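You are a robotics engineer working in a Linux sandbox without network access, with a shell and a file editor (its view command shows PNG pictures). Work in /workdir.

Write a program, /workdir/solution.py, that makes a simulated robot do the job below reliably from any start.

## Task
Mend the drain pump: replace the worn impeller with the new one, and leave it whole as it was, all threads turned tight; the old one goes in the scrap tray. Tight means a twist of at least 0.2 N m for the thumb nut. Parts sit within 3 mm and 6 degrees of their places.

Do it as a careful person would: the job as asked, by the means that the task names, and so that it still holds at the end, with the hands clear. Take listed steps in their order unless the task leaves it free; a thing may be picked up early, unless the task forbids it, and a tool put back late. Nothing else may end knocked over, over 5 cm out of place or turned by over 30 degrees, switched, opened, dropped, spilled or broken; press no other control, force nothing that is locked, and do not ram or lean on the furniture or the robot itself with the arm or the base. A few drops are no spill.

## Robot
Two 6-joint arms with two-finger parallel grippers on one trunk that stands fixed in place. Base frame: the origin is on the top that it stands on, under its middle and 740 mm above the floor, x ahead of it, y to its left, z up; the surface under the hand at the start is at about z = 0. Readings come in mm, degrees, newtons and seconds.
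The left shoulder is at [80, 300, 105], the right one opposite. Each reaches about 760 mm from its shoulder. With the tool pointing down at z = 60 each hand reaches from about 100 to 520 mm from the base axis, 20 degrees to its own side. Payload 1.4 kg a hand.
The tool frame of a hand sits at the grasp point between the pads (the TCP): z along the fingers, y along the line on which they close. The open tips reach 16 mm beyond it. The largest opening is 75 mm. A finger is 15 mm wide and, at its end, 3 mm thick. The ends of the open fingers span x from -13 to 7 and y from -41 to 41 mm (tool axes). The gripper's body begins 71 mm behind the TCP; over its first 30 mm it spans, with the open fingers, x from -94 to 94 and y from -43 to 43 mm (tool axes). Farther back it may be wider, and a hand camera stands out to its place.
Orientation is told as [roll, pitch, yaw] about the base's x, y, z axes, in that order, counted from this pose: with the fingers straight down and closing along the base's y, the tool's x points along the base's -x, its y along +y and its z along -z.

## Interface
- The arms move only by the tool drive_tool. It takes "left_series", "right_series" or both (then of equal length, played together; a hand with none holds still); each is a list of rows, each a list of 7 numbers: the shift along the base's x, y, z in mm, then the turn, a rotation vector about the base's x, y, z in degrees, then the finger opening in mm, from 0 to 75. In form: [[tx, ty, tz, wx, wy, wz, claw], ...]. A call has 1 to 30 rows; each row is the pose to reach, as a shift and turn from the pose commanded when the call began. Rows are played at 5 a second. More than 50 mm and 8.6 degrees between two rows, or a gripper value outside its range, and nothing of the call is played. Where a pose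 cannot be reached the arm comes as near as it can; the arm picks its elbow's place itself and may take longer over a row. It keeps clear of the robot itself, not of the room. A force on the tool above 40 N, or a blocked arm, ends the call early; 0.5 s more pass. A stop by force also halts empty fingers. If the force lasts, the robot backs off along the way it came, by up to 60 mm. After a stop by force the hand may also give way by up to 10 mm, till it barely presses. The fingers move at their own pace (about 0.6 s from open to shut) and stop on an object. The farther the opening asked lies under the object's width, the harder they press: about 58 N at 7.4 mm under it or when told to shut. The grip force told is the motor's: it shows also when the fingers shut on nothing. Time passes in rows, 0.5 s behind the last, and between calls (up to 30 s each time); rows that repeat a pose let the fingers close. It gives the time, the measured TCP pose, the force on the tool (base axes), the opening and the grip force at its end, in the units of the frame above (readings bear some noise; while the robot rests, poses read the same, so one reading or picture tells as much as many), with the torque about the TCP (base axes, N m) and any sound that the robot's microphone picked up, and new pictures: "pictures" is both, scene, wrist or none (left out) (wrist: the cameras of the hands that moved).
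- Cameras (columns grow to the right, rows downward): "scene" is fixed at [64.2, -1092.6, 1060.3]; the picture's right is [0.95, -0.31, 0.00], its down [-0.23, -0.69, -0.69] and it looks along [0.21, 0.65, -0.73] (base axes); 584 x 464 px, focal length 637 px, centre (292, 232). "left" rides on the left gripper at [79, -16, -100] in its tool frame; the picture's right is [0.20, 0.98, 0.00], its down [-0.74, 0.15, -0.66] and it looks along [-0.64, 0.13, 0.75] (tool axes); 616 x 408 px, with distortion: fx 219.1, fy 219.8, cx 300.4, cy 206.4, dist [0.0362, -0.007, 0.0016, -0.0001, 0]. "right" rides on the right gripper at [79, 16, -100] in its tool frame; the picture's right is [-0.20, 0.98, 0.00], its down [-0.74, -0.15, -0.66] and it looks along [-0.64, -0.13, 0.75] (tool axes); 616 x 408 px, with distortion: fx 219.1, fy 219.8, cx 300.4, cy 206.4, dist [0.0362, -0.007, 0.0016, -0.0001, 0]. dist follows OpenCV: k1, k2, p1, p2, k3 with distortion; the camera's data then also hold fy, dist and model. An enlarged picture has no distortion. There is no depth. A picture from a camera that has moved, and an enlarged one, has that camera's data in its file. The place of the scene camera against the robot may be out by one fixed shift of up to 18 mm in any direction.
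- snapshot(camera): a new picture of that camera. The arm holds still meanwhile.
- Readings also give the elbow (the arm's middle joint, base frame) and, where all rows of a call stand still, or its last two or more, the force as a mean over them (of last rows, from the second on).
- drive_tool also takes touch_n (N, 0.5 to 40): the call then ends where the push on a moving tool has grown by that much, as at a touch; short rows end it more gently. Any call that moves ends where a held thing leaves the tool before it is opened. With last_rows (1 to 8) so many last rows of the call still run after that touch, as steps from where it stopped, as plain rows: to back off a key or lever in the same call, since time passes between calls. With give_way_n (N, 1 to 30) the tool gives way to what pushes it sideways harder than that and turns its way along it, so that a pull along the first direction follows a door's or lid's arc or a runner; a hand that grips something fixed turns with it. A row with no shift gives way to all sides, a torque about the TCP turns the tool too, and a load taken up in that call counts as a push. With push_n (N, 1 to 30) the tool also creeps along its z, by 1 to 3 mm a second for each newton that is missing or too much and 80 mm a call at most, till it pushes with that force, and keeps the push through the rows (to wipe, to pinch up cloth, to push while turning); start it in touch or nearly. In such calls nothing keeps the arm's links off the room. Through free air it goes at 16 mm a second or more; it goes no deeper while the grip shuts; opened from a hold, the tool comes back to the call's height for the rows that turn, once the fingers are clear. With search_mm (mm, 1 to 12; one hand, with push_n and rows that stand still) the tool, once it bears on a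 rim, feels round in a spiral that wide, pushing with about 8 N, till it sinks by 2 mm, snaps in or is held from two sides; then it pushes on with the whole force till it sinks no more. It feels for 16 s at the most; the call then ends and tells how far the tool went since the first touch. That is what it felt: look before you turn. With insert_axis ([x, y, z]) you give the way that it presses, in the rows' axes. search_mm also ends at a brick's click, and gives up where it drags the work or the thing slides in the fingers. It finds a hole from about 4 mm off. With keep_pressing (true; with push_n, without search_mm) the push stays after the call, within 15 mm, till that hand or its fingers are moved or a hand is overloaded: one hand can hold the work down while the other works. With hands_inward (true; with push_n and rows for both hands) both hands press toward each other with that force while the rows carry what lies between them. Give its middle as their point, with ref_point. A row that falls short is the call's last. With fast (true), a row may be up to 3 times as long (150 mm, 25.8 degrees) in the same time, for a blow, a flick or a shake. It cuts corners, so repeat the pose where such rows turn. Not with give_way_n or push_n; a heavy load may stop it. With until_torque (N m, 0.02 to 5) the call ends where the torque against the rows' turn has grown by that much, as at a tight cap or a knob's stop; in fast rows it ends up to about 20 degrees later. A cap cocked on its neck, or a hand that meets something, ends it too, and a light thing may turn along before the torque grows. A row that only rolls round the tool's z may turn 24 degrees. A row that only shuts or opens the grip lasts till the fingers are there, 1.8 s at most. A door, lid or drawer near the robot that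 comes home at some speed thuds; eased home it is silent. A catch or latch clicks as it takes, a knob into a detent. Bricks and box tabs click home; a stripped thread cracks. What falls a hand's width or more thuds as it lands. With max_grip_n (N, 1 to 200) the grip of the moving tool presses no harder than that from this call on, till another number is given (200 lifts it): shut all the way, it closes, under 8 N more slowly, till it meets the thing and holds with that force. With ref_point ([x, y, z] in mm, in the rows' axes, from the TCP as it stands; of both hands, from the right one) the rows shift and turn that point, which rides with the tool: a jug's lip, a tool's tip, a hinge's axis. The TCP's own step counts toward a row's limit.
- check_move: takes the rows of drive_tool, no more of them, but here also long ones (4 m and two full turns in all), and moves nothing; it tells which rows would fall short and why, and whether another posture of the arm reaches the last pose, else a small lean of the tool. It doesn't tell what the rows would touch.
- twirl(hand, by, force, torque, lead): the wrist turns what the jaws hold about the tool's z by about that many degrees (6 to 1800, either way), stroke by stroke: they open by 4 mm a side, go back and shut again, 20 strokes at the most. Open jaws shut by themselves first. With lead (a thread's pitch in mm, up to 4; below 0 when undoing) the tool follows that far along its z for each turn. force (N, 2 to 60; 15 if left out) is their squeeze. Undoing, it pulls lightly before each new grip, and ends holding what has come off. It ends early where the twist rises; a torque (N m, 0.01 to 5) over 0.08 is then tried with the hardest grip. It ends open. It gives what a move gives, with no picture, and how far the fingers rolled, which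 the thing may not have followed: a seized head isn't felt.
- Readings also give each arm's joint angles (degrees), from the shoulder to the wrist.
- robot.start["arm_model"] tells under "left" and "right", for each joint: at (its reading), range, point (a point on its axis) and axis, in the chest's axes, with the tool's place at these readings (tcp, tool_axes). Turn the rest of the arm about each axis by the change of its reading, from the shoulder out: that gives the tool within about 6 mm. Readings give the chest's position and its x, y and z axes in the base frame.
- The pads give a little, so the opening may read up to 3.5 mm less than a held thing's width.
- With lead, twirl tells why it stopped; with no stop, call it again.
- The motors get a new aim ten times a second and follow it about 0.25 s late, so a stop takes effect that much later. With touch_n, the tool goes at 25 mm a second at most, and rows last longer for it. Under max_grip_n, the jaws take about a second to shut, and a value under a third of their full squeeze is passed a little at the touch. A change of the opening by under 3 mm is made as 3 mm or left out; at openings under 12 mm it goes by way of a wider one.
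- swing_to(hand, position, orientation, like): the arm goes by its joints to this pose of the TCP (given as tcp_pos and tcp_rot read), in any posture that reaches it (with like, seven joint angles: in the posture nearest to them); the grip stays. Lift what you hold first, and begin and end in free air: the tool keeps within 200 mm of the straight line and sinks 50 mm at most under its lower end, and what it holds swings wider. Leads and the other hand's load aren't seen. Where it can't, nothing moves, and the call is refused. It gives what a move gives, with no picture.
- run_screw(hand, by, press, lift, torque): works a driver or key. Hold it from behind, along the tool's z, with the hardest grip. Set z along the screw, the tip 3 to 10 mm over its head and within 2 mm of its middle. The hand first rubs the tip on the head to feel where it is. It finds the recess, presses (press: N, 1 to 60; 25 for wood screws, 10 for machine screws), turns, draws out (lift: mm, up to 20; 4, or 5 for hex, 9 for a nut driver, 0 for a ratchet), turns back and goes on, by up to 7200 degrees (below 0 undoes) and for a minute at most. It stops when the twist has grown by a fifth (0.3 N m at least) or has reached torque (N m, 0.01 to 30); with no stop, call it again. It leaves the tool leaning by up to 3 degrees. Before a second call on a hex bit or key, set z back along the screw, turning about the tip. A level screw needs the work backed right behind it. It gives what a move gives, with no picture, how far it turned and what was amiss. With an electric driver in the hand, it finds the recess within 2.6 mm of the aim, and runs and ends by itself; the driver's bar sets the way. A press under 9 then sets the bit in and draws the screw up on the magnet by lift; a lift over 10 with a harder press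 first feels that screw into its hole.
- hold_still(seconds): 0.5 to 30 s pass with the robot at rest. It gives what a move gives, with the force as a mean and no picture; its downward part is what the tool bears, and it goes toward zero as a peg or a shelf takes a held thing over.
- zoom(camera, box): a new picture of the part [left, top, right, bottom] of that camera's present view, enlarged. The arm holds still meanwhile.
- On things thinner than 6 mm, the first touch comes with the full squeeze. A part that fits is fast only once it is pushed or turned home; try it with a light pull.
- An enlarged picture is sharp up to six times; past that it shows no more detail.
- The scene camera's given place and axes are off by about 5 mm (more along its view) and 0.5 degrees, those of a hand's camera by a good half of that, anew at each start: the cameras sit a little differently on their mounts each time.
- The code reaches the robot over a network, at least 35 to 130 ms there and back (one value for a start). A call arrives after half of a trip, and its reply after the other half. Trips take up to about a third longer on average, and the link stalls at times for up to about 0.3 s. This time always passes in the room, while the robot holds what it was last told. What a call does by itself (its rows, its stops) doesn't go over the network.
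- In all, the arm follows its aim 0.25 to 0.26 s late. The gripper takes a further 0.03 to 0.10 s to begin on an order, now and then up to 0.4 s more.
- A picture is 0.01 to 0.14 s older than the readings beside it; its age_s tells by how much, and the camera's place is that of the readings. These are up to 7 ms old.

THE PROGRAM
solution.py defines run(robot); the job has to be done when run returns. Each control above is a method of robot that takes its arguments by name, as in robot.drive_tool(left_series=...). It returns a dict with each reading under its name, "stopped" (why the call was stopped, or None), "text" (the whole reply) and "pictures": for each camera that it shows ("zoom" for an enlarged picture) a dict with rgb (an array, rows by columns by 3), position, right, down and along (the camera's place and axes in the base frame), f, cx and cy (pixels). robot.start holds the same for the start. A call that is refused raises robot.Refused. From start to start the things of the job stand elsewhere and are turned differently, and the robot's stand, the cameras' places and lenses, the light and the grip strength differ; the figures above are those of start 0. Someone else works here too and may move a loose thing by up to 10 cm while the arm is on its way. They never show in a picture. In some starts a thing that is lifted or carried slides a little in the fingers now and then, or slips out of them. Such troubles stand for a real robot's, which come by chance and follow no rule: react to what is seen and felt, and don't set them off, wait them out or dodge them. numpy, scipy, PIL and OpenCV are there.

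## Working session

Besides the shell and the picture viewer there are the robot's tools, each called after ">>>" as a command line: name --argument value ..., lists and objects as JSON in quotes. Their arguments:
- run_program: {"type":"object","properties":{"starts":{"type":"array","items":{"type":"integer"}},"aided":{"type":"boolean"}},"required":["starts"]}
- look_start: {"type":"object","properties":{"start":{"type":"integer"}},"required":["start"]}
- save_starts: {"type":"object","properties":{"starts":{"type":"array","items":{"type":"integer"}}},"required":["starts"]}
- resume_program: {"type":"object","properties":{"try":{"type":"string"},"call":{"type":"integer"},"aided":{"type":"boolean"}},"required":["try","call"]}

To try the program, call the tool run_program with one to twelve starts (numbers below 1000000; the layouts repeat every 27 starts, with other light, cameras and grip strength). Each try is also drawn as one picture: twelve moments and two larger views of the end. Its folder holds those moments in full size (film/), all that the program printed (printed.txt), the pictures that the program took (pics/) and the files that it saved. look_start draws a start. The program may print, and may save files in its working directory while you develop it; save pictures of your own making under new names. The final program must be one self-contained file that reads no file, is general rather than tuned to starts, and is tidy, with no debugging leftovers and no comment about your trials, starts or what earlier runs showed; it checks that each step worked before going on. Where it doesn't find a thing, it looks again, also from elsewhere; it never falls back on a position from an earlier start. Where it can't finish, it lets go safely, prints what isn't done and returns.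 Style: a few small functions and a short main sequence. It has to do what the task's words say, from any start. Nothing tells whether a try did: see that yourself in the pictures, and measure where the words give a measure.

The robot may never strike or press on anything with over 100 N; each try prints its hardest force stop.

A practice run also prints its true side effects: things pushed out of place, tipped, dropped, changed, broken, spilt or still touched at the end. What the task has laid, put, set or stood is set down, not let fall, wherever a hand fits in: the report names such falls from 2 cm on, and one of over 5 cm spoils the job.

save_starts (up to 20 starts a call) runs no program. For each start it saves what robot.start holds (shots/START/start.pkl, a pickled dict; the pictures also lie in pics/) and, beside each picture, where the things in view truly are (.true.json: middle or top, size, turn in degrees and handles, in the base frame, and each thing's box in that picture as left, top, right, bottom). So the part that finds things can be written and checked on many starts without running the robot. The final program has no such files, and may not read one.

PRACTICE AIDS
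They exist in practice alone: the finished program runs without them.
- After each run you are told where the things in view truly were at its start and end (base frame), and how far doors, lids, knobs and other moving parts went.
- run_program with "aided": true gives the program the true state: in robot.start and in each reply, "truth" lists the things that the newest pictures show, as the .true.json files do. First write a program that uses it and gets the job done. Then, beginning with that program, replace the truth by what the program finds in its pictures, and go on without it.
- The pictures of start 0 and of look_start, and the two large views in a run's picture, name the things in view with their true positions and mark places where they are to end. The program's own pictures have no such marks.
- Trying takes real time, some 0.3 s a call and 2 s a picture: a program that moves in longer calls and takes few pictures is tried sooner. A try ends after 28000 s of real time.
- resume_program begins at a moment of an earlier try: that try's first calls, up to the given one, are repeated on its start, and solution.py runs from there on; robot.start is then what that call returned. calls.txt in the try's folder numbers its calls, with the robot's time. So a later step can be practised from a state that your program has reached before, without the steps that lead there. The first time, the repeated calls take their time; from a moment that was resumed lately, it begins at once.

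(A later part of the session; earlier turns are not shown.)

```bash
cd /workdir && cat src/50_cell* src/20_shapes*
```

```text
# ---------------------------------------------------------------- what stands where

GOOD, SURE = 0.55, 0.65  # quality of a fit that confirms a part, and of one that finds it anew
NEAR, FAR = 4, 18  # mm that a part may be off after a small move and after a long one
AWKWARD = 250  # effort beyond which the program rather looks again than tries a grip
ROBOT_GROUND = (abs(CELLS) < (115, 430, 1)).all(-1)  # holds only the robot's posts and their flat feet
FIXED_POSTS = [(0, 0, 1e4, 0), (0, 0, 50, 900)] + [(60, y, 60, 45) for y in (-365, -235, 235, 365)]  # bench, mast, feet


class Cell:
    """The hands, the parts and the map of the bench."""

    def __init__(self, robot):
        self.hands, self.scene = [Hand(robot, side) for side in SHOULDER], Camera(robot, "scene")
        on_plate = upright(z=PLATE_TOP)
        self.pump = Part("pump", MOTOR, 360)
        self.tray = Part("scrap tray", TRAY, 90)
        self.cover = Part("cover", COVER, 360, 40, 32.5, 32, on_plate)
        self.worn = Part("worn impeller", impeller("worn"), 60, 22, 18, 15, on_plate)
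        self.new = Part("new impeller", impeller("white"), 60, 22, 18, 15, on_plate)
        self.nuts = [Part("thumb nut", NUT, 15, 13, 25.4, 12, raised(stud, NUT_SEAT), NUT_FALLEN) for stud in STUDS]
        self.parts = [self.pump, self.tray, self.cover, self.worn, self.new, *self.nuts]
        for part in (self.cover, self.worn, *self.nuts):
            part.settle(part.seat, self.pump)
        self.bare, self.clutter = np.zeros(CELLS.shape[:2], bool), np.zeros((0, 4))
        self.busy, self.effort_limit = self.hands[0], AWKWARD

    def standing(self):
        """The parts that are known to be on the bench or on each other."""
        return [part for part in self.parts if part.known and part.carrier not in self.hands]

    def neighbours(self, part):
        return [other for other in self.standing()
                if other is not part and norm((other.middle - part.middle)[:2]) < other.foot + 50]

    def carried_by(self, carrier):
        return [part for part in self.parts if part.carrier is carrier]

    def over_seat(self, part):
        return (inv(self.pump.pose @ part.seat) @ part.pose)[2, 3]

    def joined(self, part):
        """All that is home on a part and so counts as a piece of it."""
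        return [rider for rider in self.carried_by(part) if part is self.pump and np.allclose(rider.local, rider.seat)]

    def surroundings(self, part, camera):
        """What may hide a part.

        Parked nuts are left out, since one may have been taken for another. The tray is taken to be
        lower than it is, so that its floor cannot swallow what lies on it.
        """
        rest = [other for other in self.parts if other not in (part, *self.joined(part))
                and (other.carrier is self.pump or other.known and (other.carrier or other not in self.nuts))]
        return camera.body() + [solid for other in rest
                                for solid in placed(raised(other.pose, -10 * (other is self.tray)), other.model)]

    def expect(self, part, slack):
        """Where a part should be, and the slack of that guess."""
        if part.carrier is self.pump:
            return self.pump.pose @ raised(part.seat, self.over_seat(part)), (1.5, slack, 1, 2)
        if part.carrier in self.hands:
            return part.pose, (slack, slack, slack / 2, slack / 2)
        return levelled(part.pose, part.middle), (slack, slack, 6 if slack > NEAR else 2, 4)

    def see(self, camera, view, part, slack, ways=()):
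        """Correct a part's pose from a view, trying it also in other `ways`; tells whether it is there."""
        guess, slack = self.expect(part, slack)
        guesses = [guess] + [guess @ way for way in ways]
        if part.carrier is None and norm(turn_between(guess, part.pose)) > 6:
            guesses.append(part.pose)  # it may lean on something
        frame, quality = best_fit(view, part.assembly(self.joined(part)), guesses, self.surroundings(part, camera),
                                  slack, favour=0.15 * (part in self.nuts))
        note("   see", DEV['n'], part.name, quality, place_of(frame), euler(frame), true_of(part, frame))  # dev
        if part in self.nuts:
            frame = frame @ upright(yaw=-yaw_of(inv(guess) @ frame))  # being round, it shows no yaw
        if part in self.nuts and part.carrier is self.pump:
            frame = slid_onto(self.pump.pose @ part.seat, frame, apply(frame, UP * part.grip), place_of(view.camera))
        if quality > GOOD:
            part.settle(frame, part.carrier)
        return quality > GOOD

    def spot(self, camera, view, part, area=True):
        """Try the likeliest places in a view for a part that is on the bench; gives a map of the near misses."""
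        model, hints = part.assembly(self.carried_by(part)), np.zeros(CELLS.shape[:2])
        allowed = area & (np.minimum(*(distances(hand.shoulder) for hand in self.hands)) < 680)
        for place in peaks(search(view, model, range(0, part.period, 15)) * allowed):
            frame, quality = recognise(camera, part, model, place)
            if quality > SURE:
                part.settle(frame, None)
                break
            hints[distances(place) < 1] = quality
        return hints

    def update_map(self):
        """Take whatever is neither bare bench nor a part nor the robot for an obstacle that rises from its rim."""
        self.bare |= self.scene.overview().bare_cells()
        for part in self.standing():
            self.bare |= distances(part.middle) < part.foot + 15
        depth = distance_transform_edt(~(self.bare | ROBOT_GROUND))[::3, ::3] * CELL
        rim = (depth > CELL) & (depth < 150)
        self.clutter = np.column_stack([CELLS[::3, ::3][rim][:, :2], np.full(rim.sum(), 15.0),
                                        np.minimum(40 + 3 * depth[rim], 270)])

    def posts(self, hand):
        """All that a hand has to keep clear of, as upright cylinders: x, y, radius, top."""
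        parts = [part for part in self.parts if part in self.standing() or part is self.pump]
        return np.vstack([self.clutter, *FIXED_POSTS]
                         + [(*arm.shoulder[:2], 65, 140 if arm is hand else 350) for arm in self.hands]
                         + [(*part.middle[:2], part.radius, part.pose[2, 3] + part.height) for part in parts])


def clearances(posts, points):
    """The distance of each point from the nearest post; negative inside one."""
    beside = norm(points[:, None, :2] - posts[:, :2], axis=2) - posts[:, 2]
    above = points[:, None, 2] - posts[:, 3]
    return (np.hypot(beside.clip(0), above.clip(0)) + np.maximum(beside, above).clip(None, 0)).min(1)


def strain(hand, posts, tool, lift):
    """How awkward it is to stand at a pose and to go up from it."""
    angles = joint_angles(hand.name, tool)
    _, fore, link, _ = arm_frames(hand.name, angles)
    gaps = clearances(posts, np.vstack([apply(fore, FOREARM_HULL), apply(link, WRIST_HULL), apply(tool, HULL)]))
    crowding = ((50 - gaps).clip(0) ** 2).sum() / 100 + (10 - gaps.min()).clip(0) ** 2
    room = min(joint_room(hand.name, tool), joint_room(hand.name, raised(tool, lift)))
    snags = sum(cost for posture, cost in hand.snags if abs(angles - posture).max() < 20)
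    return crowding + 2 * max(3 - room, 0) ** 2 + snags


def retire(cell):
    """Take the busy hand up and out of the way."""
    if not np.allclose(cell.busy.aim, cell.busy.rest):
        travel(cell, cell.busy, cell.busy.home)
        cell.busy.play([cell.busy.rest], swing=8)


def travel(cell, hand, goal, claw=None):
    """Take a hand up, across and down to a pose, once the other one is out of the way."""
    if norm(apply(within_reach(hand.name, goal), GRIP) - apply(goal, GRIP)) > 25:
        raise Trouble(f"it is too far for the {hand.name} hand")
    if cell.busy is not hand:
        retire(cell)
        cell.busy = hand
    if np.allclose(hand.aim, hand.rest):
        hand.play([hand.home], swing=8)
    rim = np.array([turn(UP * angle)[:, 0] for angle in range(0, 360, 45)])
    points = np.vstack([HULL, TIPS] + [apply(part.local, rim * part.radius) for part in cell.carried_by(hand)])
    posts = cell.posts(hand)
    for level in range(90, 211, 10):
        start, end = (joint_angles(hand.name, within_reach(hand.name, raised(
            tool, max(level - apply(tool, GRIP)[2], 0)))) for tool in (hand.aim, goal))
        across = [arm_frames(hand.name, angles)[-1] for angles in np.linspace(start, end, 6)]
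        if min(clearances(posts, apply(tool, points)).min() for tool in across) > 25:
            break
    note(" travel", hand.name, "level", level, apply(goal, GRIP), joint_angles(hand.name, goal))  # dev
    claw = hand.claw if claw is None else claw
    hand.play(across + [goal], [hand.claw] + [claw] * 6)


def viewpoints(cell, azimuths):
    """Move the hands from perch to perch, and give the camera that has a new view each time."""
    for hand in sorted(cell.hands, key=lambda hand: hand is not cell.busy):
        travel(cell, hand, hand.home)
        yield hand
        for azimuth in azimuths:
            travel(cell, hand, hand.perch(-azimuth * np.sign(hand.shoulder[1])))
            yield hand
    retire(cell)
    yield cell.scene


def close_ups(cell, hints):
    """Take a hand over each place where a part seemed to be, and give its camera."""
    for place in peaks(hints):
        options = []
        for hand, height, lean in itertools.product(cell.hands, (100, 140, 180), (10, 25, 40)):
            posts, tool = cell.posts(hand), gripping(place + UP * height, bearing(place - hand.shoulder), lean)
            if clearances(posts, apply(tool, TIPS)).min() > 50:
                options.append((strain(hand, posts, tool, 0) + height / 10 + 8 * (hand is not cell.busy), hand, tool))
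        cost, hand, tool = min(options, key=lambda option: option[0], default=(np.inf, None, None))
        note(" close-up", place, cost)  # dev
        if cost < AWKWARD:
            travel(cell, hand, tool)
            yield hand


def inspect(cell, part):
    """See from close by just how a part lies, and where the tray is if that is beside it."""
    for hand in close_ups(cell, 1.0 * (distances(part.middle) < CELL)):
        cell.spot(hand, hand.overview(), part, distances(part.middle) < 60)
        for thing in [cell.tray] * (cell.tray in cell.neighbours(part)) + [part]:
            cell.see(hand, hand.look(thing.middle, thing.radius + 30), thing, FAR)


def find(cell, part):
    """Look for a part on the bench: from where the hand is, then from elsewhere, then from close by."""
    hints = np.zeros(CELLS.shape[:2])
    for camera in itertools.chain([cell.busy], viewpoints(cell, (20, 50)), close_ups(cell, hints)):
        np.maximum(hints, cell.spot(camera, camera.overview(), part), out=hints)
        cell.update_map()
        if not part.lost:
            return
    raise Trouble(f"the {part.name} is not to be found")


def survey(cell):
    """Calibrate the hand cameras, map the bench, and find the pump, the tray and the new impeller."""
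    for hand in cell.hands:
        hand.rise(40)
        hand.play([hand.home])
        hand.sync()
    for camera in viewpoints(cell, (38,)):
        if camera in cell.hands:
            camera.calibrate()
        view = camera.overview()
        area = distances(place_of(view.camera)) < camera.scope
        cell.bare |= view.bare_cells() & area
        for part in cell.parts:
            if part.lost:
                cell.spot(camera, view, part, area)
        cell.update_map()


# ---------------------------------------------------------------- models of the parts

# Lightness (logarithm), yellowness and redness, counted from those of the bench.
LOOK_WEIGHT = np.array([1.0, 2.5, 2.5])
LOOKS = {name: np.array(look) * LOOK_WEIGHT for name, look in dict(
    bench=(0, 0, 0), brass=(-0.4, 0.5, 0.17), bore=(-1.3, 0.42, 0.19), grey=(-0.18, 0.045, 0.05),
    black=(-0.92, 0.045, 0.055), steel=(-0.1, 0.055, 0.065), red=(-0.4, 0.14, 0.45),
    white=(0.25, 0.08, 0.07), worn=(-0.25, 0.23, 0.19), copper=(-0.65, 0.28, 0.3),
    finger=(-1.1, 0.045, 0.055)).items()}


class Solid:
    """A convex piece of a part."""

    def __init__(self, look, points, planes=None):
        self.look, self.points = look, np.array(points, float)
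        self.planes = planes if planes is not None else np.unique(
            ConvexHull(self.points).equations.round(5), axis=0)


def lathe(look, *rings, sides=32):
    """A round solid from (radius, height) pairs."""
    angles = np.arange(sides) * 2 * np.pi / sides
    return [Solid(look, [(r * np.cos(a), r * np.sin(a), z) for r, z in rings for a in angles])]


def patch(look, radius, height):
    """A round spot of another colour on a face."""
    return lathe(look, (radius, height), (radius, height + 0.03), sides=24 if radius < 20 else 32)


def prism(look, corners, zs):
    return [Solid(look, [(*corner, z) for corner in corners for z in zs])]


def block(look, xs, ys, zs):
    return prism(look, itertools.product(xs, ys), zs)


def placed(frame, solids):
    back = inv(frame)
    return [Solid(s.look, apply(frame, s.points), s.planes @ back) for s in solids]


def repeated(frames, solids):
    return [solid for frame in frames for solid in placed(frame, solids)]


def fingers(gap):
    tip = [(5.7, 0, 14.7), (-5.1, 0, 14.7), (5.7, 2.9, 14.7), (-5.1, 2.9, 14.7)]
    knee = [(5.6, 0.4, -9.9), (-28.7, 0.3, -9.9), (5.6, 7.3, -9.9), (-28.7, 3, -9.9)]
    root = [(7.2, 4, -45), (-48, 2.6, -45), (7.2, 18.3, -45), (-48, 4, -45)]
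    return [Solid("finger", (np.array(piece) + (0, gap / 2, 0)) * (1, side, 1))
            for side in (1, -1) for piece in (tip + knee, knee + root)]


PALM = block("finger", (-94, 15), (-70, 70), (-100, -45))
PLATE_TOP, NUT_SEAT, STUD_TOP = 70.0, 90.0, 102.0
STUDS = [way @ upright(56) for way in yawed(90, 210, 330)]
NUT = (lathe("brass", (12.7, 6), (12.7, 17.3), (12, 18)) + lathe("brass", (8, 0), (8, 6.5))
       + patch("bore", 3.27, 18) + patch("bore", 3.27, -0.03))
NUT_FLIPPED = pose(UP * 21, turn([180, 0, 0]))
NUT_FALLEN = [NUT_FLIPPED] + [way @ pose((x, 0, z), turn([0, tilt, 0])) for way in yawed(*range(0, 360, 30))
                              for x, z, tilt in ((-9, 6, 47), (-11, 12.7, 90), (-4, 22, 162))]
COVER = (lathe("grey", (39.1, 0), (39.1, 20.8), (34, 26.2))
         + lathe("grey", (15.8, 20), (16.7, 47), (15.8, 51.8))
         + patch("black", 11.9, 51.8)
         + placed(pose(UP * 11.5, turn([90, 0, 0])), lathe("grey", (9.6, 30), (9.6, 72)))
         + repeated(STUDS, lathe("grey", (9.1, 0), (9.1, 20)) + patch("black", 3.8, 20)
                    + block("grey", (-20, -6), (-4, 4), (0, 14))))
ARROW = (block("white", (-2.5, 2.5), (-54.5, -42), (0, 0.03))
         + prism("white", [(-7.4, -53.8), (7.4, -53.8), (0, -64.8)], (0, 0.03)))
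MOTOR = (lathe("black", (67.65, 63.8), (67.65, PLATE_TOP)) + placed(upright(z=PLATE_TOP), ARROW)
         + patch("red", 37.9, PLATE_TOP) + patch("black", 34.55, PLATE_TOP + 0.03)
         + repeated(STUDS, lathe("black", (2.9, PLATE_TOP), (2.9, 90), sides=16)
                    + lathe("steel", (2.9, 90), (2.9, 100), (1.8, STUD_TOP), sides=16))
         + block("steel", (-84.5, 84.5), (-64.5, 64.5), (3.5, 6.5)) + block("copper", (-62, 62), (-20, 20), (8, 50))
         + block("grey", (-30, 30), (-32, 32), (6, 63)))
TRAY_FLOOR = upright(z=4)
TRAY_CORNER = [(48, 59.5), (53.8, 58), (58, 53.8), (59.5, 48)]
TRAY_QUARTER = [(0, 0), *TRAY_CORNER, (59.5, -48)]
TRAY = repeated(yawed(0, 90, 180, 270),
                [Solid("red", [(k * x, k * y, z) for x, y in TRAY_QUARTER for k, z in ((0.93, 0), (1, 4))])]
                + block("red", (56, 59.5), (-49, 49), (4, 28)) + prism("red", TRAY_CORNER, (4, 28)))


def impeller(look):
    vane = block(look, (5, 28.9), (-1.1, 1.1), (2, 13.1))
    return (lathe(look, (30.15, 0.1), (30.15, 2.95)) + lathe(look, (9, 2), (9, 23), (8, 24))
            + repeated(yawed(*range(0, 360, 60)), vane))


class Part:
    """A thing of the job. `local` is its pose on its `carrier`: a hand, another part, or nothing.

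    It looks the same after a turn by `period`, and may be found in any of its `attitudes`. The pads
    take it at the height `grip`, where it is `width` wide. It is clear of the pump when it is `entry`
    above its `seat` there.
    """

    def __init__(self, name, model, period, grip=0.0, width=0.0, entry=0.0, seat=None, fallen=()):
        self.name, self.model, self.period, self.attitudes = name, model, period, [np.eye(4), *fallen]
        self.grip, self.width, self.entry, self.seat = grip, width, entry, seat
        points = np.vstack([solid.points for solid in model])
        spread, self.height = norm(points[:, :2], axis=1), points[:, 2].max()
        self.foot, self.radius = spread.max(), spread[points[:, 2] > self.height / 10].max()
        self.carrier, self.local, self.lost = None, np.eye(4), True

    @property
    def known(self):
        return not self.lost and (not isinstance(self.carrier, Part) or self.carrier.known)

    @property
    def pose(self):
        return self.local if self.carrier is None else self.carrier.pose @ self.local

    @property
    def middle(self):
        return apply(self.pose, UP * 0.7 * self.height)

    def settle(self, frame, carrier):
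        self.carrier, self.lost = carrier, False
        self.local = frame if carrier is None else inv(carrier.pose) @ frame

    def missing(self):
        self.lost = True
        return Trouble(f"the {self.name} is not where it should be")

    def assembly(self, riders):
        return self.model + [solid for rider in riders for solid in placed(rider.local, rider.model)]

    def turns(self):
        """The turns that leave the part looking the same."""
        return yawed(*range(0, 360, self.period))
```

```bash
cd /workdir && dev/build.sh final && awk 'length>120' solution.py; grep -n 'DEV\|note(\|trace(\|mark(\|truth\|open(' solution.py; python3 -m pyflakes solution.py 2>&1 | head; wc solution.py; cp solution.py /tmp/final_056.py; cat src/10_geometry.py src/30_vision.py
```

```text
python3.13: No module named pyflakes
 1488  8847 69572 solution.py
"""Replace the impeller of a drain pump.

Poses are 4x4 matrices in the base frame (mm, degrees). The arms' readings are a little
off, so every grip and every fit is lined up by a hand camera: a solid model of the part
is laid on the edges in the picture, which gives its pose relative to the fingers.
"""
import contextlib
import itertools

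import cv2
import numpy as np
from numpy.linalg import inv, norm
from scipy.ndimage import binary_opening, distance_transform_edt, gaussian_filter1d
from scipy.spatial import ConvexHull
from scipy.spatial.transform import Rotation


class Trouble(Exception):
    """A step did not work."""


# ---------------------------------------------------------------- geometry

DOWN = np.diag([-1.0, 1.0, -1.0])
UP = np.array([0.0, 0.0, 1.0])
GRIP = np.array([-2.0, 0.0, 9.0])  # where the pads hold a part, in the tool frame
SHOULDER = {"left": np.array([60.0, 300.0, 105.0]), "right": np.array([60.0, -300.0, 105.0])}
UPPER_ARM, FOREARM, ELBOW_BEND, WRIST_LINK = 264.1, 252.2, 13.76, 74.0
WRIST = np.array([-44.0, 0.0, -166.3])  # where the last two axes meet, in the tool frame
# The elbow is kept bent, since the hand sways on a straight arm.
JOINT_RANGE = np.array([[-140, -80, 50, -85, 8, -114], [140, 110, 168, 85, 172, 114]])


def turn(vector):
    return Rotation.from_rotvec(np.radians(vector)).as_matrix()


def turn_between(start, end):
    return np.degrees(Rotation.from_matrix(end[:3, :3] @ start[:3, :3].T).as_rotvec())


def pose(position=(0, 0, 0), rotation=np.eye(3)):
    matrix = np.eye(4)
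    matrix[:3, :3], matrix[:3, 3] = rotation, position
    return matrix


def upright(x=0.0, y=0.0, z=0.0, yaw=0.0):
    return pose((x, y, z), turn(UP * yaw))


def yawed(*yaws):
    return [upright(yaw=yaw) for yaw in yaws]


def apply(frame, points):
    return np.asarray(points, float) @ frame[:3, :3].T + frame[:3, 3]


def place_of(frame):
    return frame[:3, 3]


def bearing(vector):
    return np.degrees(np.arctan2(vector[1], vector[0]))


def yaw_of(frame):
    return bearing(frame[:3, 0])


def tilt_of(frame):
    return np.degrees(np.arccos(np.clip(frame[2, 2], -1, 1)))


def wrapped(angle, period=360.0):
    return (angle + period / 2) % period - period / 2


def raised(frame, height):
    return pose(UP * height) @ frame


def swung(frame, centre, vector):
    """The frame turned about a point."""
    rotation = turn(vector)
    return pose(centre - rotation @ centre, rotation) @ frame


def between(start, end, share):
    return pose(place_of(start) + share * (place_of(end) - place_of(start)),
                turn(share * turn_between(start, end)) @ start[:3, :3])


def levelled(frame, centre):
    """The frame turned most of the way to the nearest attitude in which a part stands or lies."""
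    axis, off = np.cross(frame[:3, 2], UP), wrapped(tilt_of(frame), 90)
    return swung(frame, centre, axis / (norm(axis) + 1e-9) * (off - np.clip(0.7 * off, -5, 5)))


def grounded(frame, height, eye):
    """The frame of a part seen on the bench, swung about the eye until the part stands on it."""
    middle = apply(frame, UP * height / 2)
    axis = np.cross(UP, middle - eye)
    return swung(frame, eye, np.degrees(middle[2] - height / 2) * axis / (axis @ axis + 1e4))


def slid_onto(axis, frame, point, eye):
    """The frame, shifted along the line of sight to a point until that point is nearest to an axis."""
    start, end = apply(inv(axis), [eye, point])[:, :2]
    return pose((point - eye) * (end @ (start - end)) / norm(start - end) ** 2) @ frame


def gripping(point, yaw, lean):
    """Tool pose with the pads on a point; the fingers lean toward the bearing `yaw`."""
    rotation = turn(UP * yaw) @ turn([0, -lean, 0]) @ DOWN
    return pose(point - rotation @ GRIP, rotation)


def joint_angles(side, tool):
    """The six joint angles that give a tool pose; an outstretched arm if it is too far."""
    wrist = apply(tool, WRIST) - SHOULDER[side]
    swing = bearing(wrist)
    x, _, z = (turn(UP * -swing) @ tool[:3, :3]).T
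    pitch = np.arctan2(z[0], -z[2])
    out = norm(wrist[:2]) - 20 - WRIST_LINK * np.sin(pitch)
    up = wrist[2] + WRIST_LINK * np.cos(pitch)
    span = np.clip(np.hypot(out, up), 20, UPPER_ARM + FOREARM - 0.01)
    lift = np.degrees(np.arctan2(out, up) - np.arccos(
        (UPPER_ARM ** 2 + span ** 2 - FOREARM ** 2) / (2 * UPPER_ARM * span)))
    elbow = 180 + ELBOW_BEND - np.degrees(np.arccos(
        (UPPER_ARM ** 2 + FOREARM ** 2 - span ** 2) / (2 * UPPER_ARM * FOREARM)))
    back = -np.array([np.cos(pitch), 0, np.sin(pitch)])
    roll = np.degrees(np.arctan2(np.cross(back, x) @ z, back @ x))
    return np.array([swing, lift, elbow, 180 - np.degrees(pitch) - lift - elbow,
                     90 + np.degrees(np.arcsin(z[1])), roll])


def arm_frames(side, angles):
    """Frames of the upper arm, forearm, wrist link and tool; a link runs along its z."""
    swing, lift, elbow, bend, sway, roll = angles
    upper = pose(SHOULDER[side], turn(UP * swing)) @ pose((20, 0, 0), turn([0, lift, 0]))
    fore = upper @ pose(UP * UPPER_ARM, turn([0, elbow - ELBOW_BEND, 0]))
    link = fore @ pose(UP * FOREARM, turn([0, bend + ELBOW_BEND, 0]))
    tool = link @ pose(UP * WRIST_LINK, turn([90 - sway, 0, 0]) @ turn(UP * roll)) @ pose(-WRIST)
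    return upper, fore, link, tool


def joint_room(side, tool):
    """Degrees left to the nearest end of a joint's range; negative if out of reach."""
    angles = joint_angles(side, tool)
    return min((angles - JOINT_RANGE[0]).min(), (JOINT_RANGE[1] - angles).min())


def within_reach(side, tool):
    """The pose, leant outward about the pads as far as elbow and wrist need it, and kept off the joints' ends."""
    pads = apply(tool, GRIP)
    axis = turn(UP * bearing(pads - SHOULDER[side])) @ (0, -1, 0)
    options = []
    for lean in range(60):
        angles = joint_angles(side, swung(tool, pads, axis * lean))
        excess = abs(angles - angles.clip(*JOINT_RANGE))
        options.append((excess @ (1, 1, 2, 1, 1, 0.5) + 0.3 * lean, angles.clip(*JOINT_RANGE)))
        if not excess[2:4].any():
            break
    return arm_frames(side, min(options, key=lambda option: option[0])[1])[-1]


# ---------------------------------------------------------------- fitting a model to a picture

class View:
    """A picture without distortion, with its camera."""

    def __init__(self, picture, correction=np.eye(4)):
        self.rgb, self.f = picture["rgb"], picture["f"]
        self.centre = np.array([picture["cx"], picture["cy"]]) - 0.5
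        self.size = np.array(self.rgb.shape[1::-1])
        if "dist" in picture:
            lens, ideal = (np.array([[self.f, 0, self.centre[0]], [0, fy, self.centre[1]], [0, 0, 1]])
                           for fy in (picture["fy"], self.f))
            self.rgb = cv2.undistort(self.rgb, lens, np.array(picture["dist"]), None, ideal)
        axes = np.array([picture["right"], picture["down"], picture["along"]]).T
        self.camera = pose(picture["position"], Rotation.from_matrix(axes).as_matrix()) @ correction
        r, g, b = cv2.split(self.rgb.astype(np.float32))
        looks = np.dstack([np.log((r + g + b) / 3 + 10), (g - b) / (g + b + 20), (r - g) / (r + g + 20)])
        self.looks = cv2.GaussianBlur((looks * LOOK_WEIGHT).astype(np.float32), (0, 0), 0.8)

    def pixel(self, points):
        local = apply(inv(self.camera), points)
        return local[..., :2] / np.maximum(local[..., 2:], 1) * self.f + self.centre

    def ray(self, pixels):
        flat = (np.asarray(pixels, float) - self.centre) / self.f
        return np.concatenate([flat, np.ones_like(flat[..., :1])], -1) @ self.camera[:3, :3].T

    def shows(self, pixels, border=4):
        return ((pixels > border) & (pixels < self.size - 1 - border)).all(-1)


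def first_hit(solids, eye, rays):
    """Index of the solid that each ray meets first (or -1), and how far along the ray."""
    depth, index = np.full(len(rays), np.inf), np.full(len(rays), -1)
    for number, solid in enumerate(solids):
        slope = rays @ solid.planes[:, :3].T + 1e-12
        reach = -(solid.planes[:, :3] @ eye + solid.planes[:, 3]) / slope
        enter = np.where(slope < 0, reach, 0).max(1)
        hit = (enter < np.where(slope > 0, reach, np.inf).min(1)) & (enter < depth)
        depth[hit], index[hit] = enter[hit], number
    return index, depth


def silhouette(view, solid, spacing=5):
    """Points along a solid's outline, with their outward normals in the picture."""
    pixels = view.pixel(solid.points)
    ring = cv2.convexHull(pixels.astype(np.float32), returnPoints=False)[:, 0]
    ring = np.append(ring, ring[0])
    sides = np.diff(pixels[ring], axis=0)
    lengths = norm(sides, axis=1)
    run = np.append(0, np.cumsum(lengths))
    stops = np.arange(spacing / 2, run[-1], max(spacing, run[-1] / 400))
    side = np.searchsorted(run, stops) - 1
    share = ((stops - run[side]) / lengths[side])[:, None]
    points = solid.points[ring[side]] * (1 - share) + solid.points[ring[side + 1]] * share
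    return points, sides[side, ::-1] * (1, -1) / lengths[side, None]


def visible_edges(view, solids, others):
    """Outline points that can be seen, their normals, and the step in looks across them."""
    outlines = [silhouette(view, solid) for solid in solids]
    owner = np.concatenate([np.full(len(points), i) for i, (points, _) in enumerate(outlines)])
    points, normals = (np.vstack(column) for column in zip(*outlines))
    shown = view.shows(view.pixel(points))
    points, normals, owner = points[shown], normals[shown], owner[shown]
    scene = solids + others
    inner, outer, beyond = (
        first_hit(scene, place_of(view.camera), view.ray(view.pixel(points) + offset * normals))[0]
        for offset in (-0.7, 1.5, 4))
    looks = np.array([LOOKS[solid.look] for solid in scene] + [LOOKS["bench"]])
    steps = looks[outer] - looks[owner]
    at_finger = np.array([solid.look == "finger" for solid in scene] + [False])[outer]
    keep = ((inner == owner) & (norm(steps, axis=1) > 0.15) & ~at_finger
            & (looks[beyond] == looks[outer]).all(1))
    return points[keep], normals[keep], steps[keep]


def edge_response(view, pixels, normals, steps, reach):
    """How much of the expected step the picture has at each offset along each normal."""
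    offsets = np.arange(-reach - 3, reach + 4)[None, :, None]
    at = (pixels[:, None] + normals[:, None] * offsets).astype(np.float32)
    looks = cv2.remap(view.looks, at[..., 0], at[..., 1], cv2.INTER_LINEAR, borderMode=cv2.BORDER_REPLICATE)
    shares = gaussian_filter1d(looks, 0.8, axis=1, order=1)[:, 3:-3] * steps[:, None]
    faint = abs(steps[:, 0]) < 0.2  # light and shade decide which side of such an edge is darker
    shares[faint, :, 0] = abs(shares[faint, :, 0])
    coloured = norm(steps[:, 1:], axis=1) > 0.3  # glare may make the dark side of such an edge the lighter one
    shares[coloured, :, 0] = shares[coloured, :, 0].clip(0)
    return 3.2 * shares.sum(2) / (steps ** 2).sum(1, keepdims=True)


def best_shift(response, slopes, extent):
    """The shift of the whole model, up to an extent along each axis, that meets the most edges."""
    reach, line = response.shape[1] // 2, np.linspace(-1, 1, 13)
    shifts = np.array(list(itertools.product(line, line, line[::2]))) * extent
    widened = cv2.dilate(response.astype(np.float32), np.ones((1, 1 + 2 * (reach // 12)), np.uint8))
    widened = np.pad(np.minimum(widened, 0.6), ((0, 0), (1, 1)))
    columns = np.rint(shifts @ slopes.T).astype(int).clip(-reach - 1, reach + 1) + reach + 1
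    return shifts[widened[np.arange(len(response)), columns].mean(1).argmax()]


def nearest_edges(response, expected, width):
    """Offset of the best edge near the expected one, and how far it can be trusted."""
    reach = response.shape[1] // 2
    offsets = np.arange(1 - reach, reach)
    middle = response[:, 1:-1]
    peaks = np.where((middle >= response[:, 2:]) & (middle > response[:, :-2]), middle.clip(0), 0)
    best = (peaks ** 0.7 * np.exp(-((offsets - expected[:, None]) / width) ** 2 / 4.5)).argmax(1)
    before, peak, after = (response[np.arange(len(best)), best + i] for i in range(3))
    fraction = (before - after) / np.minimum(2 * (before - 2 * peak + after), -1e-6)
    return offsets[best] + fraction.clip(-0.5, 0.5), np.clip(2 * peak, 0, 1) * (peak > 0.12)


def fit(view, model, guess, others, slack):
    """Pose of a model in a view, and which points of its outline lie on edges there.

    `others` may hide the model. The guess may be off by `slack`: sideways, in height, tilt and yaw.
    """
    pivot = apply(guess, np.mean([solid.points.mean(0) for solid in model], 0))
    slack, scale = np.repeat(slack, (2, 1, 2, 1)), view.f / norm(pivot - place_of(view.camera))
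    doubt, widest, total = np.diag(1.0 / slack ** 2), min(1.6 * max(slack[:3]) * scale, 90), np.zeros(6)

    def moved(change):
        return pose(change[:3]) @ swung(guess, pivot, change[3:])

    for reach in [int(r) for r in (widest, widest / 2.5, widest / 6) if r > 7] + [6, 4, 3]:
        points, normals, steps = visible_edges(view, placed(moved(total), model), list(others))
        if len(points) < 15:
            return guess, np.zeros(1, bool)
        pixels, local = view.pixel(points), apply(inv(moved(total)), points)
        slopes = np.array([((view.pixel(apply(moved(total + 0.01 * axis), local)) - pixels) * normals).sum(1)
                           for axis in np.eye(6)]).T / 0.01
        response = edge_response(view, pixels, normals, steps, reach)
        change = np.zeros(6)
        if reach > 7:
            change[:3] = best_shift(response, slopes[:, :3], 1.2 * slack[:3] * reach / widest)
        for width in (max(reach / 5, 2), max(reach / 10, 1.5), 1.5):
            offsets, trust = nearest_edges(response, slopes @ change, width)
            for _ in range(4):
                weights = 0.2 * trust / (1 + (2 * (offsets - slopes @ change) / width) ** 2) ** 2
                change = np.linalg.solve(slopes.T @ (slopes * weights[:, None]) + doubt,
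                                         slopes.T @ (weights * offsets) - doubt @ total)
        total = total + change
    agree = (abs(offsets - slopes @ change) < max(1.5, 0.35 * scale)) & (trust > 0.3)
    DEV.setdefault('fits', {})[moved(total).tobytes()] = (apply(moved(total), local), agree)  # dev
    return moved(total), agree


def best_fit(view, model, guesses, others, slack, due=0, favour=0.0):
    """The fit that explains the most edges, and its quality from 0 to 1.

    At least `due` edge points should show. The first guess is kept unless another is better by `favour`.
    """
    def best(fits, bonus=0.0):
        scores = [agree.sum() - 1.5 * (~agree).sum() for _, agree in fits]
        scores[0] += bonus * len(fits[0][1])
        return fits[np.argmax(scores)]

    frame, agree = best([fit(view, model, guess, others, slack) for guess in guesses], favour)
    if 0.25 < agree.mean() < 0.75:
        frame, agree = best([(frame, agree)] + [fit(view, model, frame @ way, others, np.minimum(slack, 6))
                                                for way in yawed(-5, 0, 5)])
    mark(view, *DEV.pop('fits', {}).get(frame.tobytes(), (np.zeros((0, 3)), [])))  # dev
    return frame, agree.sum() / max(len(agree) + 6, due)
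```

>>> run_program --starts '[2047,2049,2050,2051,2052,2053,2054,2055,2056,2057,2058,2059]'

```text
start 2047: the program ran to its end; ended at 1180 s after 773 calls; force stops 0; side effects: none; picture: runs/056_start2047/film.png
truly, at the start (base frame, mm): drain pump motor middle [388.0, -309.0, 51.0], turned -100.0 degrees; new impeller middle [297.0, -539.0, 12.0], turned -131.0 degrees; pump cover middle [384.0, -309.0, 96.0], turned -100.0 degrees; thumb nut middle [443.0, -319.0, 99.0], turned -100.0 degrees; thumb nut middle [368.0, -257.0, 99.0], turned -100.0 degrees; thumb nut middle [352.0, -352.0, 99.0], turned -100.0 degrees; worn impeller middle [388.0, -309.0, 82.0], turned -100.0 degrees; pump scrap top [413.0, -125.0, 4.0], turned -82.0 degrees; coiled drain hose middle [460.0, 210.0, 39.0], turned -90.0 degrees; scrap tray middle [413.0, -125.0, 14.0], turned -82.0 degrees; leaflet middle [635.0, -284.0, 133.0], turned -87.0 degrees
truly, at the end (base frame, mm): drain pump motor middle [388.0, -308.0, 51.0], turned -101.0 degrees; new impeller middle [389.0, -308.0, 82.0], turned -101.0 degrees; pump cover middle [386.0, -307.0, 96.0], turned -101.0 degrees; thumb nut middle [443.0, -319.0, 99.0], turned -123.0 degrees; thumb nut middle [370.0, -255.0, 99.0], turned -158.0 degrees; thumb nut middle [352.0, -351.0, 99.0], turned -40.0 degrees; worn impeller middle [417.0, -128.0, 16.0], turned -113.0 degrees; pump scrap top [413.0, -125.0, 4.0], turned -82.0 degrees; coiled drain hose middle [460.0, 210.0, 39.0], turned -90.0 degrees; scrap tray middle [413.0, -125.0, 14.0], turned -82.0 degrees; leaflet middle [635.0, -284.0, 133.0], turned -87.0 degrees
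Could not scrap the worn impeller: the scrap tray is not where it should be.
Could not mount the new impeller: the new impeller is not where it should be.
A thumb nut is tight, at 0.42 N m.
A thumb nut is tight, at 0.47 N m.
A thumb nut is tight, at 0.43 N m.
The pump is mended.

start 2049: the program ran to its end; ended at 1228 s after 801 calls; force stops 0; side effects: none; picture: runs/056_start2049/film.png
truly, at the start (base frame, mm): drain pump motor middle [279.0, 35.0, 51.0], turned -166.0 degrees; new impeller middle [354.0, -143.0, 12.0], turned 116.0 degrees; pump cover middle [278.0, 38.0, 96.0], turned -166.0 degrees; thumb nut middle [292.0, -20.0, 99.0], turned -166.0 degrees; thumb nut middle [320.0, 73.0, 99.0], turned -166.0 degrees; thumb nut middle [225.0, 51.0, 99.0], turned -166.0 degrees; pump scrap top [560.0, -76.0, 4.0], turned -176.0 degrees; leaflet middle [439.0, -342.0, 133.0], turned -172.0 degrees; scrap tray middle [560.0, -76.0, 14.0], turned -176.0 degrees
truly, at the end (base frame, mm): drain pump motor middle [278.0, 31.0, 51.0], turned -167.0 degrees; pump cover middle [277.0, 35.0, 96.0], turned -168.0 degrees; thumb nut middle [290.0, -24.0, 99.0], turned -130.0 degrees; thumb nut middle [319.0, 69.0, 99.0], turned -106.0 degrees; thumb nut middle [225.0, 48.0, 99.0], turned -140.0 degrees; worn impeller middle [560.0, -78.0, 16.0], turned 124.0 degrees; pump scrap top [560.0, -76.0, 4.0], turned -176.0 degrees; leaflet middle [439.0, -342.0, 133.0], turned -172.0 degrees
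A thumb nut is tight, at 0.45 N m.
A thumb nut is tight, at 0.40 N m.
A thumb nut is tight, at 0.39 N m.
The pump is mended.

start 2050: the program ran to its end; ended at 1165 s after 773 calls; force stops 0; side effects: none; picture: runs/056_start2050/film.png
truly, at the start (base frame, mm): drain pump motor middle [386.0, -292.0, 51.0], turned -60.0 degrees; new impeller middle [188.0, -411.0, 12.0], turned -53.0 degrees; pump cover middle [383.0, -294.0, 96.0], turned -60.0 degrees; thumb nut middle [435.0, -264.0, 99.0], turned -60.0 degrees; thumb nut middle [338.0, -264.0, 99.0], turned -60.0 degrees; thumb nut middle [386.0, -348.0, 99.0], turned -60.0 degrees; pump scrap top [361.0, -79.0, 4.0], turned -109.0 degrees; coiled drain hose middle [360.0, 210.0, 39.0], turned -90.0 degrees; tool case middle [370.0, -830.0, 58.0], turned -2.0 degrees; scrap tray middle [361.0, -79.0, 14.0], turned -109.0 degrees
truly, at the end (base frame, mm): drain pump motor middle [381.0, -292.0, 51.0], turned -63.0 degrees; new impeller middle [381.0, -292.0, 82.0], turned 56.0 degrees; pump cover middle [377.0, -293.0, 96.0], turned -63.0 degrees; thumb nut middle [431.0, -267.0, 99.0], turned -157.0 degrees; thumb nut middle [334.0, -261.0, 99.0], turned -122.0 degrees; thumb nut middle [378.0, -348.0, 99.0], turned 29.0 degrees; worn impeller middle [366.0, -78.0, 16.0], turned -19.0 degrees; pump scrap top [361.0, -79.0, 4.0], turned -109.0 degrees; coiled drain hose middle [360.0, 210.0, 39.0], turned -90.0 degrees
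A thumb nut is tight, at 0.43 N m.
A thumb nut is tight, at 0.48 N m.
A thumb nut is tight, at 0.41 N m.
The pump is mended.

start 2051: the program ran to its end; ended at 1235 s after 758 calls; force stops 0; side effects: none; picture: runs/056_start2051/film.png
truly, at the start (base frame, mm): drain pump motor middle [254.0, -76.0, 51.0], turned -62.0 degrees; new impeller middle [390.0, -239.0, 12.0], turned -2.0 degrees; pump cover middle [251.0, -77.0, 96.0], turned -62.0 degrees; thumb nut middle [304.0, -49.0, 99.0], turned -62.0 degrees; thumb nut middle [207.0, -46.0, 99.0], turned -62.0 degrees; thumb nut middle [252.0, -132.0, 99.0], turned -62.0 degrees; pump scrap top [362.0, 199.0, 4.0], turned -117.0 degrees; scrap tray middle [362.0, 199.0, 14.0], turned -117.0 degrees; coiled drain hose middle [410.0, 460.0, 39.0], turned -90.0 degrees; leaflet middle [606.0, 85.0, 133.0], turned -104.0 degrees; tool case middle [420.0, -580.0, 58.0], turned -2.0 degrees
truly, at the end (base frame, mm): drain pump motor middle [249.0, -81.0, 51.0], turned -63.0 degrees; new impeller middle [249.0, -80.0, 82.0], turned 57.0 degrees; pump cover middle [245.0, -82.0, 96.0], turned -63.0 degrees; thumb nut middle [299.0, -55.0, 99.0], turned -171.0 degrees; thumb nut middle [202.0, -50.0, 99.0], turned -129.0 degrees; thumb nut middle [246.0, -137.0, 99.0], turned -18.0 degrees; worn impeller middle [364.0, 197.0, 16.0], turned 3.0 degrees; pump scrap top [362.0, 199.0, 4.0], turned -117.0 degrees; scrap tray middle [362.0, 199.0, 14.0], turned -117.0 degrees; coiled drain hose middle [410.0, 460.0, 39.0], turned -90.0 degrees; tool case middle [420.0, -580.0, 58.0], turned -2.0 degrees
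A thumb nut is tight, at 0.40 N m.
A thumb nut is tight, at 0.39 N m.
A thumb nut is tight, at 0.51 N m.
The pump is mended.

start 2052: the program ran to its end; ended at 1147 s after 737 calls; force stops 0; side effects: none; picture: runs/056_start2052/film.png
truly, at the start (base frame, mm): drain pump motor middle [253.0, -267.0, 51.0], turned -95.0 degrees; new impeller middle [254.0, -454.0, 12.0], turned -139.0 degrees; pump cover middle [249.0, -267.0, 96.0], turned -95.0 degrees; thumb nut middle [309.0, -272.0, 99.0], turned -95.0 degrees; thumb nut middle [230.0, -216.0, 99.0], turned -95.0 degrees; thumb nut middle [220.0, -312.0, 99.0], turned -95.0 degrees; pump scrap top [424.0, -205.0, 4.0], turned -88.0 degrees; coiled drain hose middle [460.0, 260.0, 39.0], turned -90.0 degrees; scrap tray middle [424.0, -205.0, 14.0], turned -88.0 degrees; leaflet middle [663.0, -375.0, 133.0], turned -76.0 degrees
truly, at the end (base frame, mm): drain pump motor middle [246.0, -269.0, 51.0], turned -97.0 degrees; pump cover middle [242.0, -268.0, 96.0], turned -97.0 degrees; thumb nut middle [301.0, -275.0, 99.0], turned 162.0 degrees; thumb nut middle [223.0, -217.0, 99.0], turned 173.0 degrees; thumb nut middle [212.0, -314.0, 99.0], turned -84.0 degrees; worn impeller middle [424.0, -204.0, 16.0], turned 2.0 degrees; pump scrap top [424.0, -205.0, 4.0], turned -88.0 degrees; coiled drain hose middle [460.0, 260.0, 39.0], turned -90.0 degrees; scrap tray middle [424.0, -205.0, 14.0], turned -88.0 degrees
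A thumb nut is tight, at 0.45 N m.
A thumb nut is tight, at 0.41 N m.
A thumb nut is tight, at 0.39 N m.
The pump is mended.

start 2053: the program ran to its end; ended at 1255 s after 794 calls; force stops 0; side effects: none; picture: runs/056_start2053/film.png
truly, at the start (base frame, mm): drain pump motor middle [290.0, -362.0, 51.0], turned -47.0 degrees; new impeller middle [466.0, -344.0, 12.0], turned -158.0 degrees; pump cover middle [287.0, -365.0, 96.0], turned -47.0 degrees; thumb nut middle [330.0, -324.0, 99.0], turned -47.0 degrees; thumb nut middle [236.0, -346.0, 99.0], turned -47.0 degrees; thumb nut middle [303.0, -417.0, 99.0], turned -47.0 degrees; pump scrap top [266.0, -129.0, 4.0], turned -75.0 degrees; coiled drain hose middle [460.0, 210.0, 39.0], turned -90.0 degrees; tool case middle [470.0, -830.0, 58.0], turned -2.0 degrees
truly, at the end (base frame, mm): drain pump motor middle [285.0, -359.0, 51.0], turned -49.0 degrees; pump cover middle [283.0, -361.0, 96.0], turned -49.0 degrees; thumb nut middle [327.0, -322.0, 99.0], turned 16.0 degrees; thumb nut middle [232.0, -341.0, 99.0], turned -104.0 degrees; thumb nut middle [296.0, -414.0, 99.0], turned 23.0 degrees; worn impeller middle [268.0, -129.0, 16.0], turned 15.0 degrees; pump scrap top [266.0, -129.0, 4.0], turned -75.0 degrees; coiled drain hose middle [460.0, 210.0, 39.0], turned -90.0 degrees
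A thumb nut is tight, at 0.39 N m.
A thumb nut is tight, at 0.39 N m.
A thumb nut is tight, at 0.44 N m.
The pump is mended.

start 2054: the program ran to its end; ended at 1132 s after 735 calls; force stops 0; side effects: none; picture: runs/056_start2054/film.png
truly, at the start (base frame, mm): drain pump motor middle [216.0, -115.0, 51.0], turned -18.0 degrees; new impeller middle [479.0, -357.0, 12.0], turned -171.0 degrees; pump cover middle [215.0, -118.0, 96.0], turned -18.0 degrees; thumb nut middle [233.0, -61.0, 99.0], turned -18.0 degrees; thumb nut middle [161.0, -126.0, 99.0], turned -18.0 degrees; thumb nut middle [253.0, -156.0, 99.0], turned -18.0 degrees; pump scrap top [430.0, -73.0, 4.0], turned -22.0 degrees; coiled drain hose middle [460.0, 310.0, 39.0], turned -90.0 degrees; scrap tray middle [430.0, -73.0, 14.0], turned -22.0 degrees; leaflet middle [676.0, -241.0, 133.0], turned -90.0 degrees; tool case middle [470.0, -730.0, 58.0], turned -2.0 degrees
truly, at the end (base frame, mm): drain pump motor middle [215.0, -114.0, 51.0], turned -20.0 degrees; pump cover middle [214.0, -116.0, 96.0], turned -20.0 degrees; thumb nut middle [234.0, -61.0, 99.0], turned -105.0 degrees; thumb nut middle [160.0, -123.0, 99.0], turned -92.0 degrees; thumb nut middle [251.0, -156.0, 99.0], turned 28.0 degrees; worn impeller middle [436.0, -72.0, 16.0], turned 7.0 degrees; pump scrap top [430.0, -73.0, 4.0], turned -22.0 degrees; coiled drain hose middle [460.0, 310.0, 39.0], turned -90.0 degrees; scrap tray middle [430.0, -73.0, 14.0], turned -22.0 degrees
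A thumb nut is tight, at 0.40 N m.
A thumb nut is tight, at 0.40 N m.
A thumb nut is tight, at 0.40 N m.
The pump is mended.

start 2055: the program ran to its end; ended at 1337 s after 869 calls; force stops 0; side effects: none; picture: runs/056_start2055/film.png
truly, at the start (base frame, mm): drain pump motor middle [387.0, -258.0, 51.0], turned -119.0 degrees; new impeller middle [402.0, -433.0, 12.0], turned -9.0 degrees; pump cover middle [384.0, -256.0, 96.0], turned -119.0 degrees; thumb nut middle [436.0, -285.0, 99.0], turned -119.0 degrees; thumb nut middle [386.0, -202.0, 99.0], turned -119.0 degrees; thumb nut middle [339.0, -287.0, 99.0], turned -119.0 degrees; pump scrap top [310.0, -64.0, 4.0], turned -87.0 degrees; coiled drain hose middle [410.0, 260.0, 39.0], turned -90.0 degrees; tool case middle [420.0, -780.0, 58.0], turned -2.0 degrees; scrap tray middle [310.0, -64.0, 14.0], turned -87.0 degrees
truly, at the end (base frame, mm): drain pump motor middle [387.0, -259.0, 51.0], turned -117.0 degrees; new impeller middle [387.0, -259.0, 82.0], turned 3.0 degrees; pump cover middle [383.0, -257.0, 96.0], turned -117.0 degrees; thumb nut middle [437.0, -284.0, 99.0], turned -167.0 degrees; thumb nut middle [384.0, -203.0, 99.0], turned -54.0 degrees; thumb nut middle [340.0, -290.0, 99.0], turned -89.0 degrees; worn impeller middle [314.0, -66.0, 16.0], turned -116.0 degrees; pump scrap top [310.0, -64.0, 4.0], turned -87.0 degrees; coiled drain hose middle [410.0, 260.0, 39.0], turned -90.0 degrees
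A thumb nut is tight, at 0.43 N m.
A thumb nut is tight, at 0.40 N m.
A thumb nut is tight, at 0.40 N m.
The pump is mended.

start 2056: the program ran to its end; ended at 1210 s after 790 calls; force stops 0; side effects: none; picture: runs/056_start2056/film.png
truly, at the start (base frame, mm): drain pump motor middle [215.0, -66.0, 51.0], turned -72.0 degrees; new impeller middle [215.0, -278.0, 12.0], turned -96.0 degrees; pump cover middle [211.0, -67.0, 96.0], turned -72.0 degrees; thumb nut middle [268.0, -49.0, 99.0], turned -72.0 degrees; thumb nut middle [173.0, -28.0, 99.0], turned -72.0 degrees; thumb nut middle [203.0, -121.0, 99.0], turned -72.0 degrees; worn impeller middle [215.0, -66.0, 82.0], turned -72.0 degrees; pump scrap top [402.0, -202.0, 4.0], turned 113.0 degrees; coiled drain hose middle [460.0, 310.0, 39.0], turned -90.0 degrees; scrap tray middle [402.0, -202.0, 14.0], turned 113.0 degrees; leaflet middle [681.0, -319.0, 133.0], turned -89.0 degrees; tool case middle [470.0, -730.0, 58.0], turned -2.0 degrees
truly, at the end (base frame, mm): drain pump motor middle [213.0, -70.0, 51.0], turned -71.0 degrees; new impeller middle [213.0, -70.0, 82.0], turned -131.0 degrees; pump cover middle [209.0, -71.0, 96.0], turned -71.0 degrees; thumb nut middle [266.0, -51.0, 99.0], turned -106.0 degrees; thumb nut middle [170.0, -33.0, 99.0], turned 175.0 degrees; thumb nut middle [202.0, -125.0, 99.0], turned -19.0 degrees; worn impeller middle [401.0, -202.0, 16.0], turned -97.0 degrees; pump scrap top [402.0, -202.0, 4.0], turned 113.0 degrees; coiled drain hose middle [460.0, 310.0, 39.0], turned -90.0 degrees; scrap tray middle [402.0, -202.0, 14.0], turned 113.0 degrees
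Could not mount the thumb nut: the thumb nut is not where it should be.
A thumb nut is tight, at 0.40 N m.
A thumb nut is tight, at 0.43 N m.
A thumb nut is tight, at 0.40 N m.
The pump is mended.

start 2057: the program ran to its end; ended at 1279 s after 858 calls; force stops 0; side effects: none; picture: runs/056_start2057/film.png
truly, at the start (base frame, mm): drain pump motor middle [456.0, -315.0, 51.0], turned -105.0 degrees; new impeller middle [245.0, -280.0, 12.0], turned 28.0 degrees; pump cover middle [452.0, -314.0, 96.0], turned -105.0 degrees; thumb nut middle [510.0, -330.0, 99.0], turned -105.0 degrees; thumb nut middle [441.0, -261.0, 99.0], turned -105.0 degrees; thumb nut middle [416.0, -355.0, 99.0], turned -104.0 degrees; pump scrap top [395.0, -99.0, 4.0], turned -111.0 degrees; coiled drain hose middle [460.0, 210.0, 39.0], turned -90.0 degrees; tool case middle [470.0, -830.0, 58.0], turned -2.0 degrees; scrap tray middle [395.0, -99.0, 14.0], turned -111.0 degrees
truly, at the end (base frame, mm): drain pump motor middle [458.0, -314.0, 51.0], turned -106.0 degrees; new impeller middle [458.0, -314.0, 82.0], turned 74.0 degrees; pump cover middle [455.0, -313.0, 96.0], turned -106.0 degrees; thumb nut middle [512.0, -329.0, 99.0], turned -90.0 degrees; thumb nut middle [444.0, -259.0, 99.0], turned -148.0 degrees; thumb nut middle [417.0, -353.0, 99.0], turned -58.0 degrees; worn impeller middle [396.0, -98.0, 16.0], turned -51.0 degrees; pump scrap top [395.0, -99.0, 4.0], turned -111.0 degrees; coiled drain hose middle [460.0, 210.0, 39.0], turned -90.0 degrees
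A thumb nut is tight, at 0.40 N m.
A thumb nut is tight, at 0.43 N m.
A thumb nut is tight, at 0.42 N m.
The pump is mended.

start 2058: the program ran to its end; ended at 1214 s after 773 calls; force stops 0; side effects: none; picture: runs/056_start2058/film.png
truly, at the start (base frame, mm): drain pump motor middle [455.0, -342.0, 51.0], turned -77.0 degrees; new impeller middle [282.0, -441.0, 12.0], turned 29.0 degrees; pump cover middle [452.0, -343.0, 96.0], turned -77.0 degrees; thumb nut middle [510.0, -329.0, 99.0], turned -77.0 degrees; thumb nut middle [417.0, -301.0, 99.0], turned -77.0 degrees; thumb nut middle [439.0, -396.0, 99.0], turned -77.0 degrees; pump scrap top [387.0, -143.0, 4.0], turned -62.0 degrees; coiled drain hose middle [460.0, 210.0, 39.0], turned -90.0 degrees; tool case middle [470.0, -830.0, 58.0], turned -2.0 degrees
truly, at the end (base frame, mm): drain pump motor middle [452.0, -340.0, 51.0], turned -78.0 degrees; new impeller middle [452.0, -340.0, 82.0], turned 102.0 degrees; pump cover middle [448.0, -340.0, 96.0], turned -78.0 degrees; thumb nut middle [506.0, -328.0, 99.0], turned -65.0 degrees; thumb nut middle [414.0, -298.0, 99.0], turned -152.0 degrees; thumb nut middle [434.0, -393.0, 99.0], turned -30.0 degrees; worn impeller middle [390.0, -140.0, 16.0], turned -34.0 degrees; pump scrap top [387.0, -143.0, 4.0], turned -62.0 degrees; coiled drain hose middle [460.0, 210.0, 39.0], turned -90.0 degrees
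A thumb nut is tight, at 0.39 N m.
A thumb nut is tight, at 0.41 N m.
A thumb nut is tight, at 0.47 N m.
The pump is mended.

start 2059: the simulator could not run this start; take another
```

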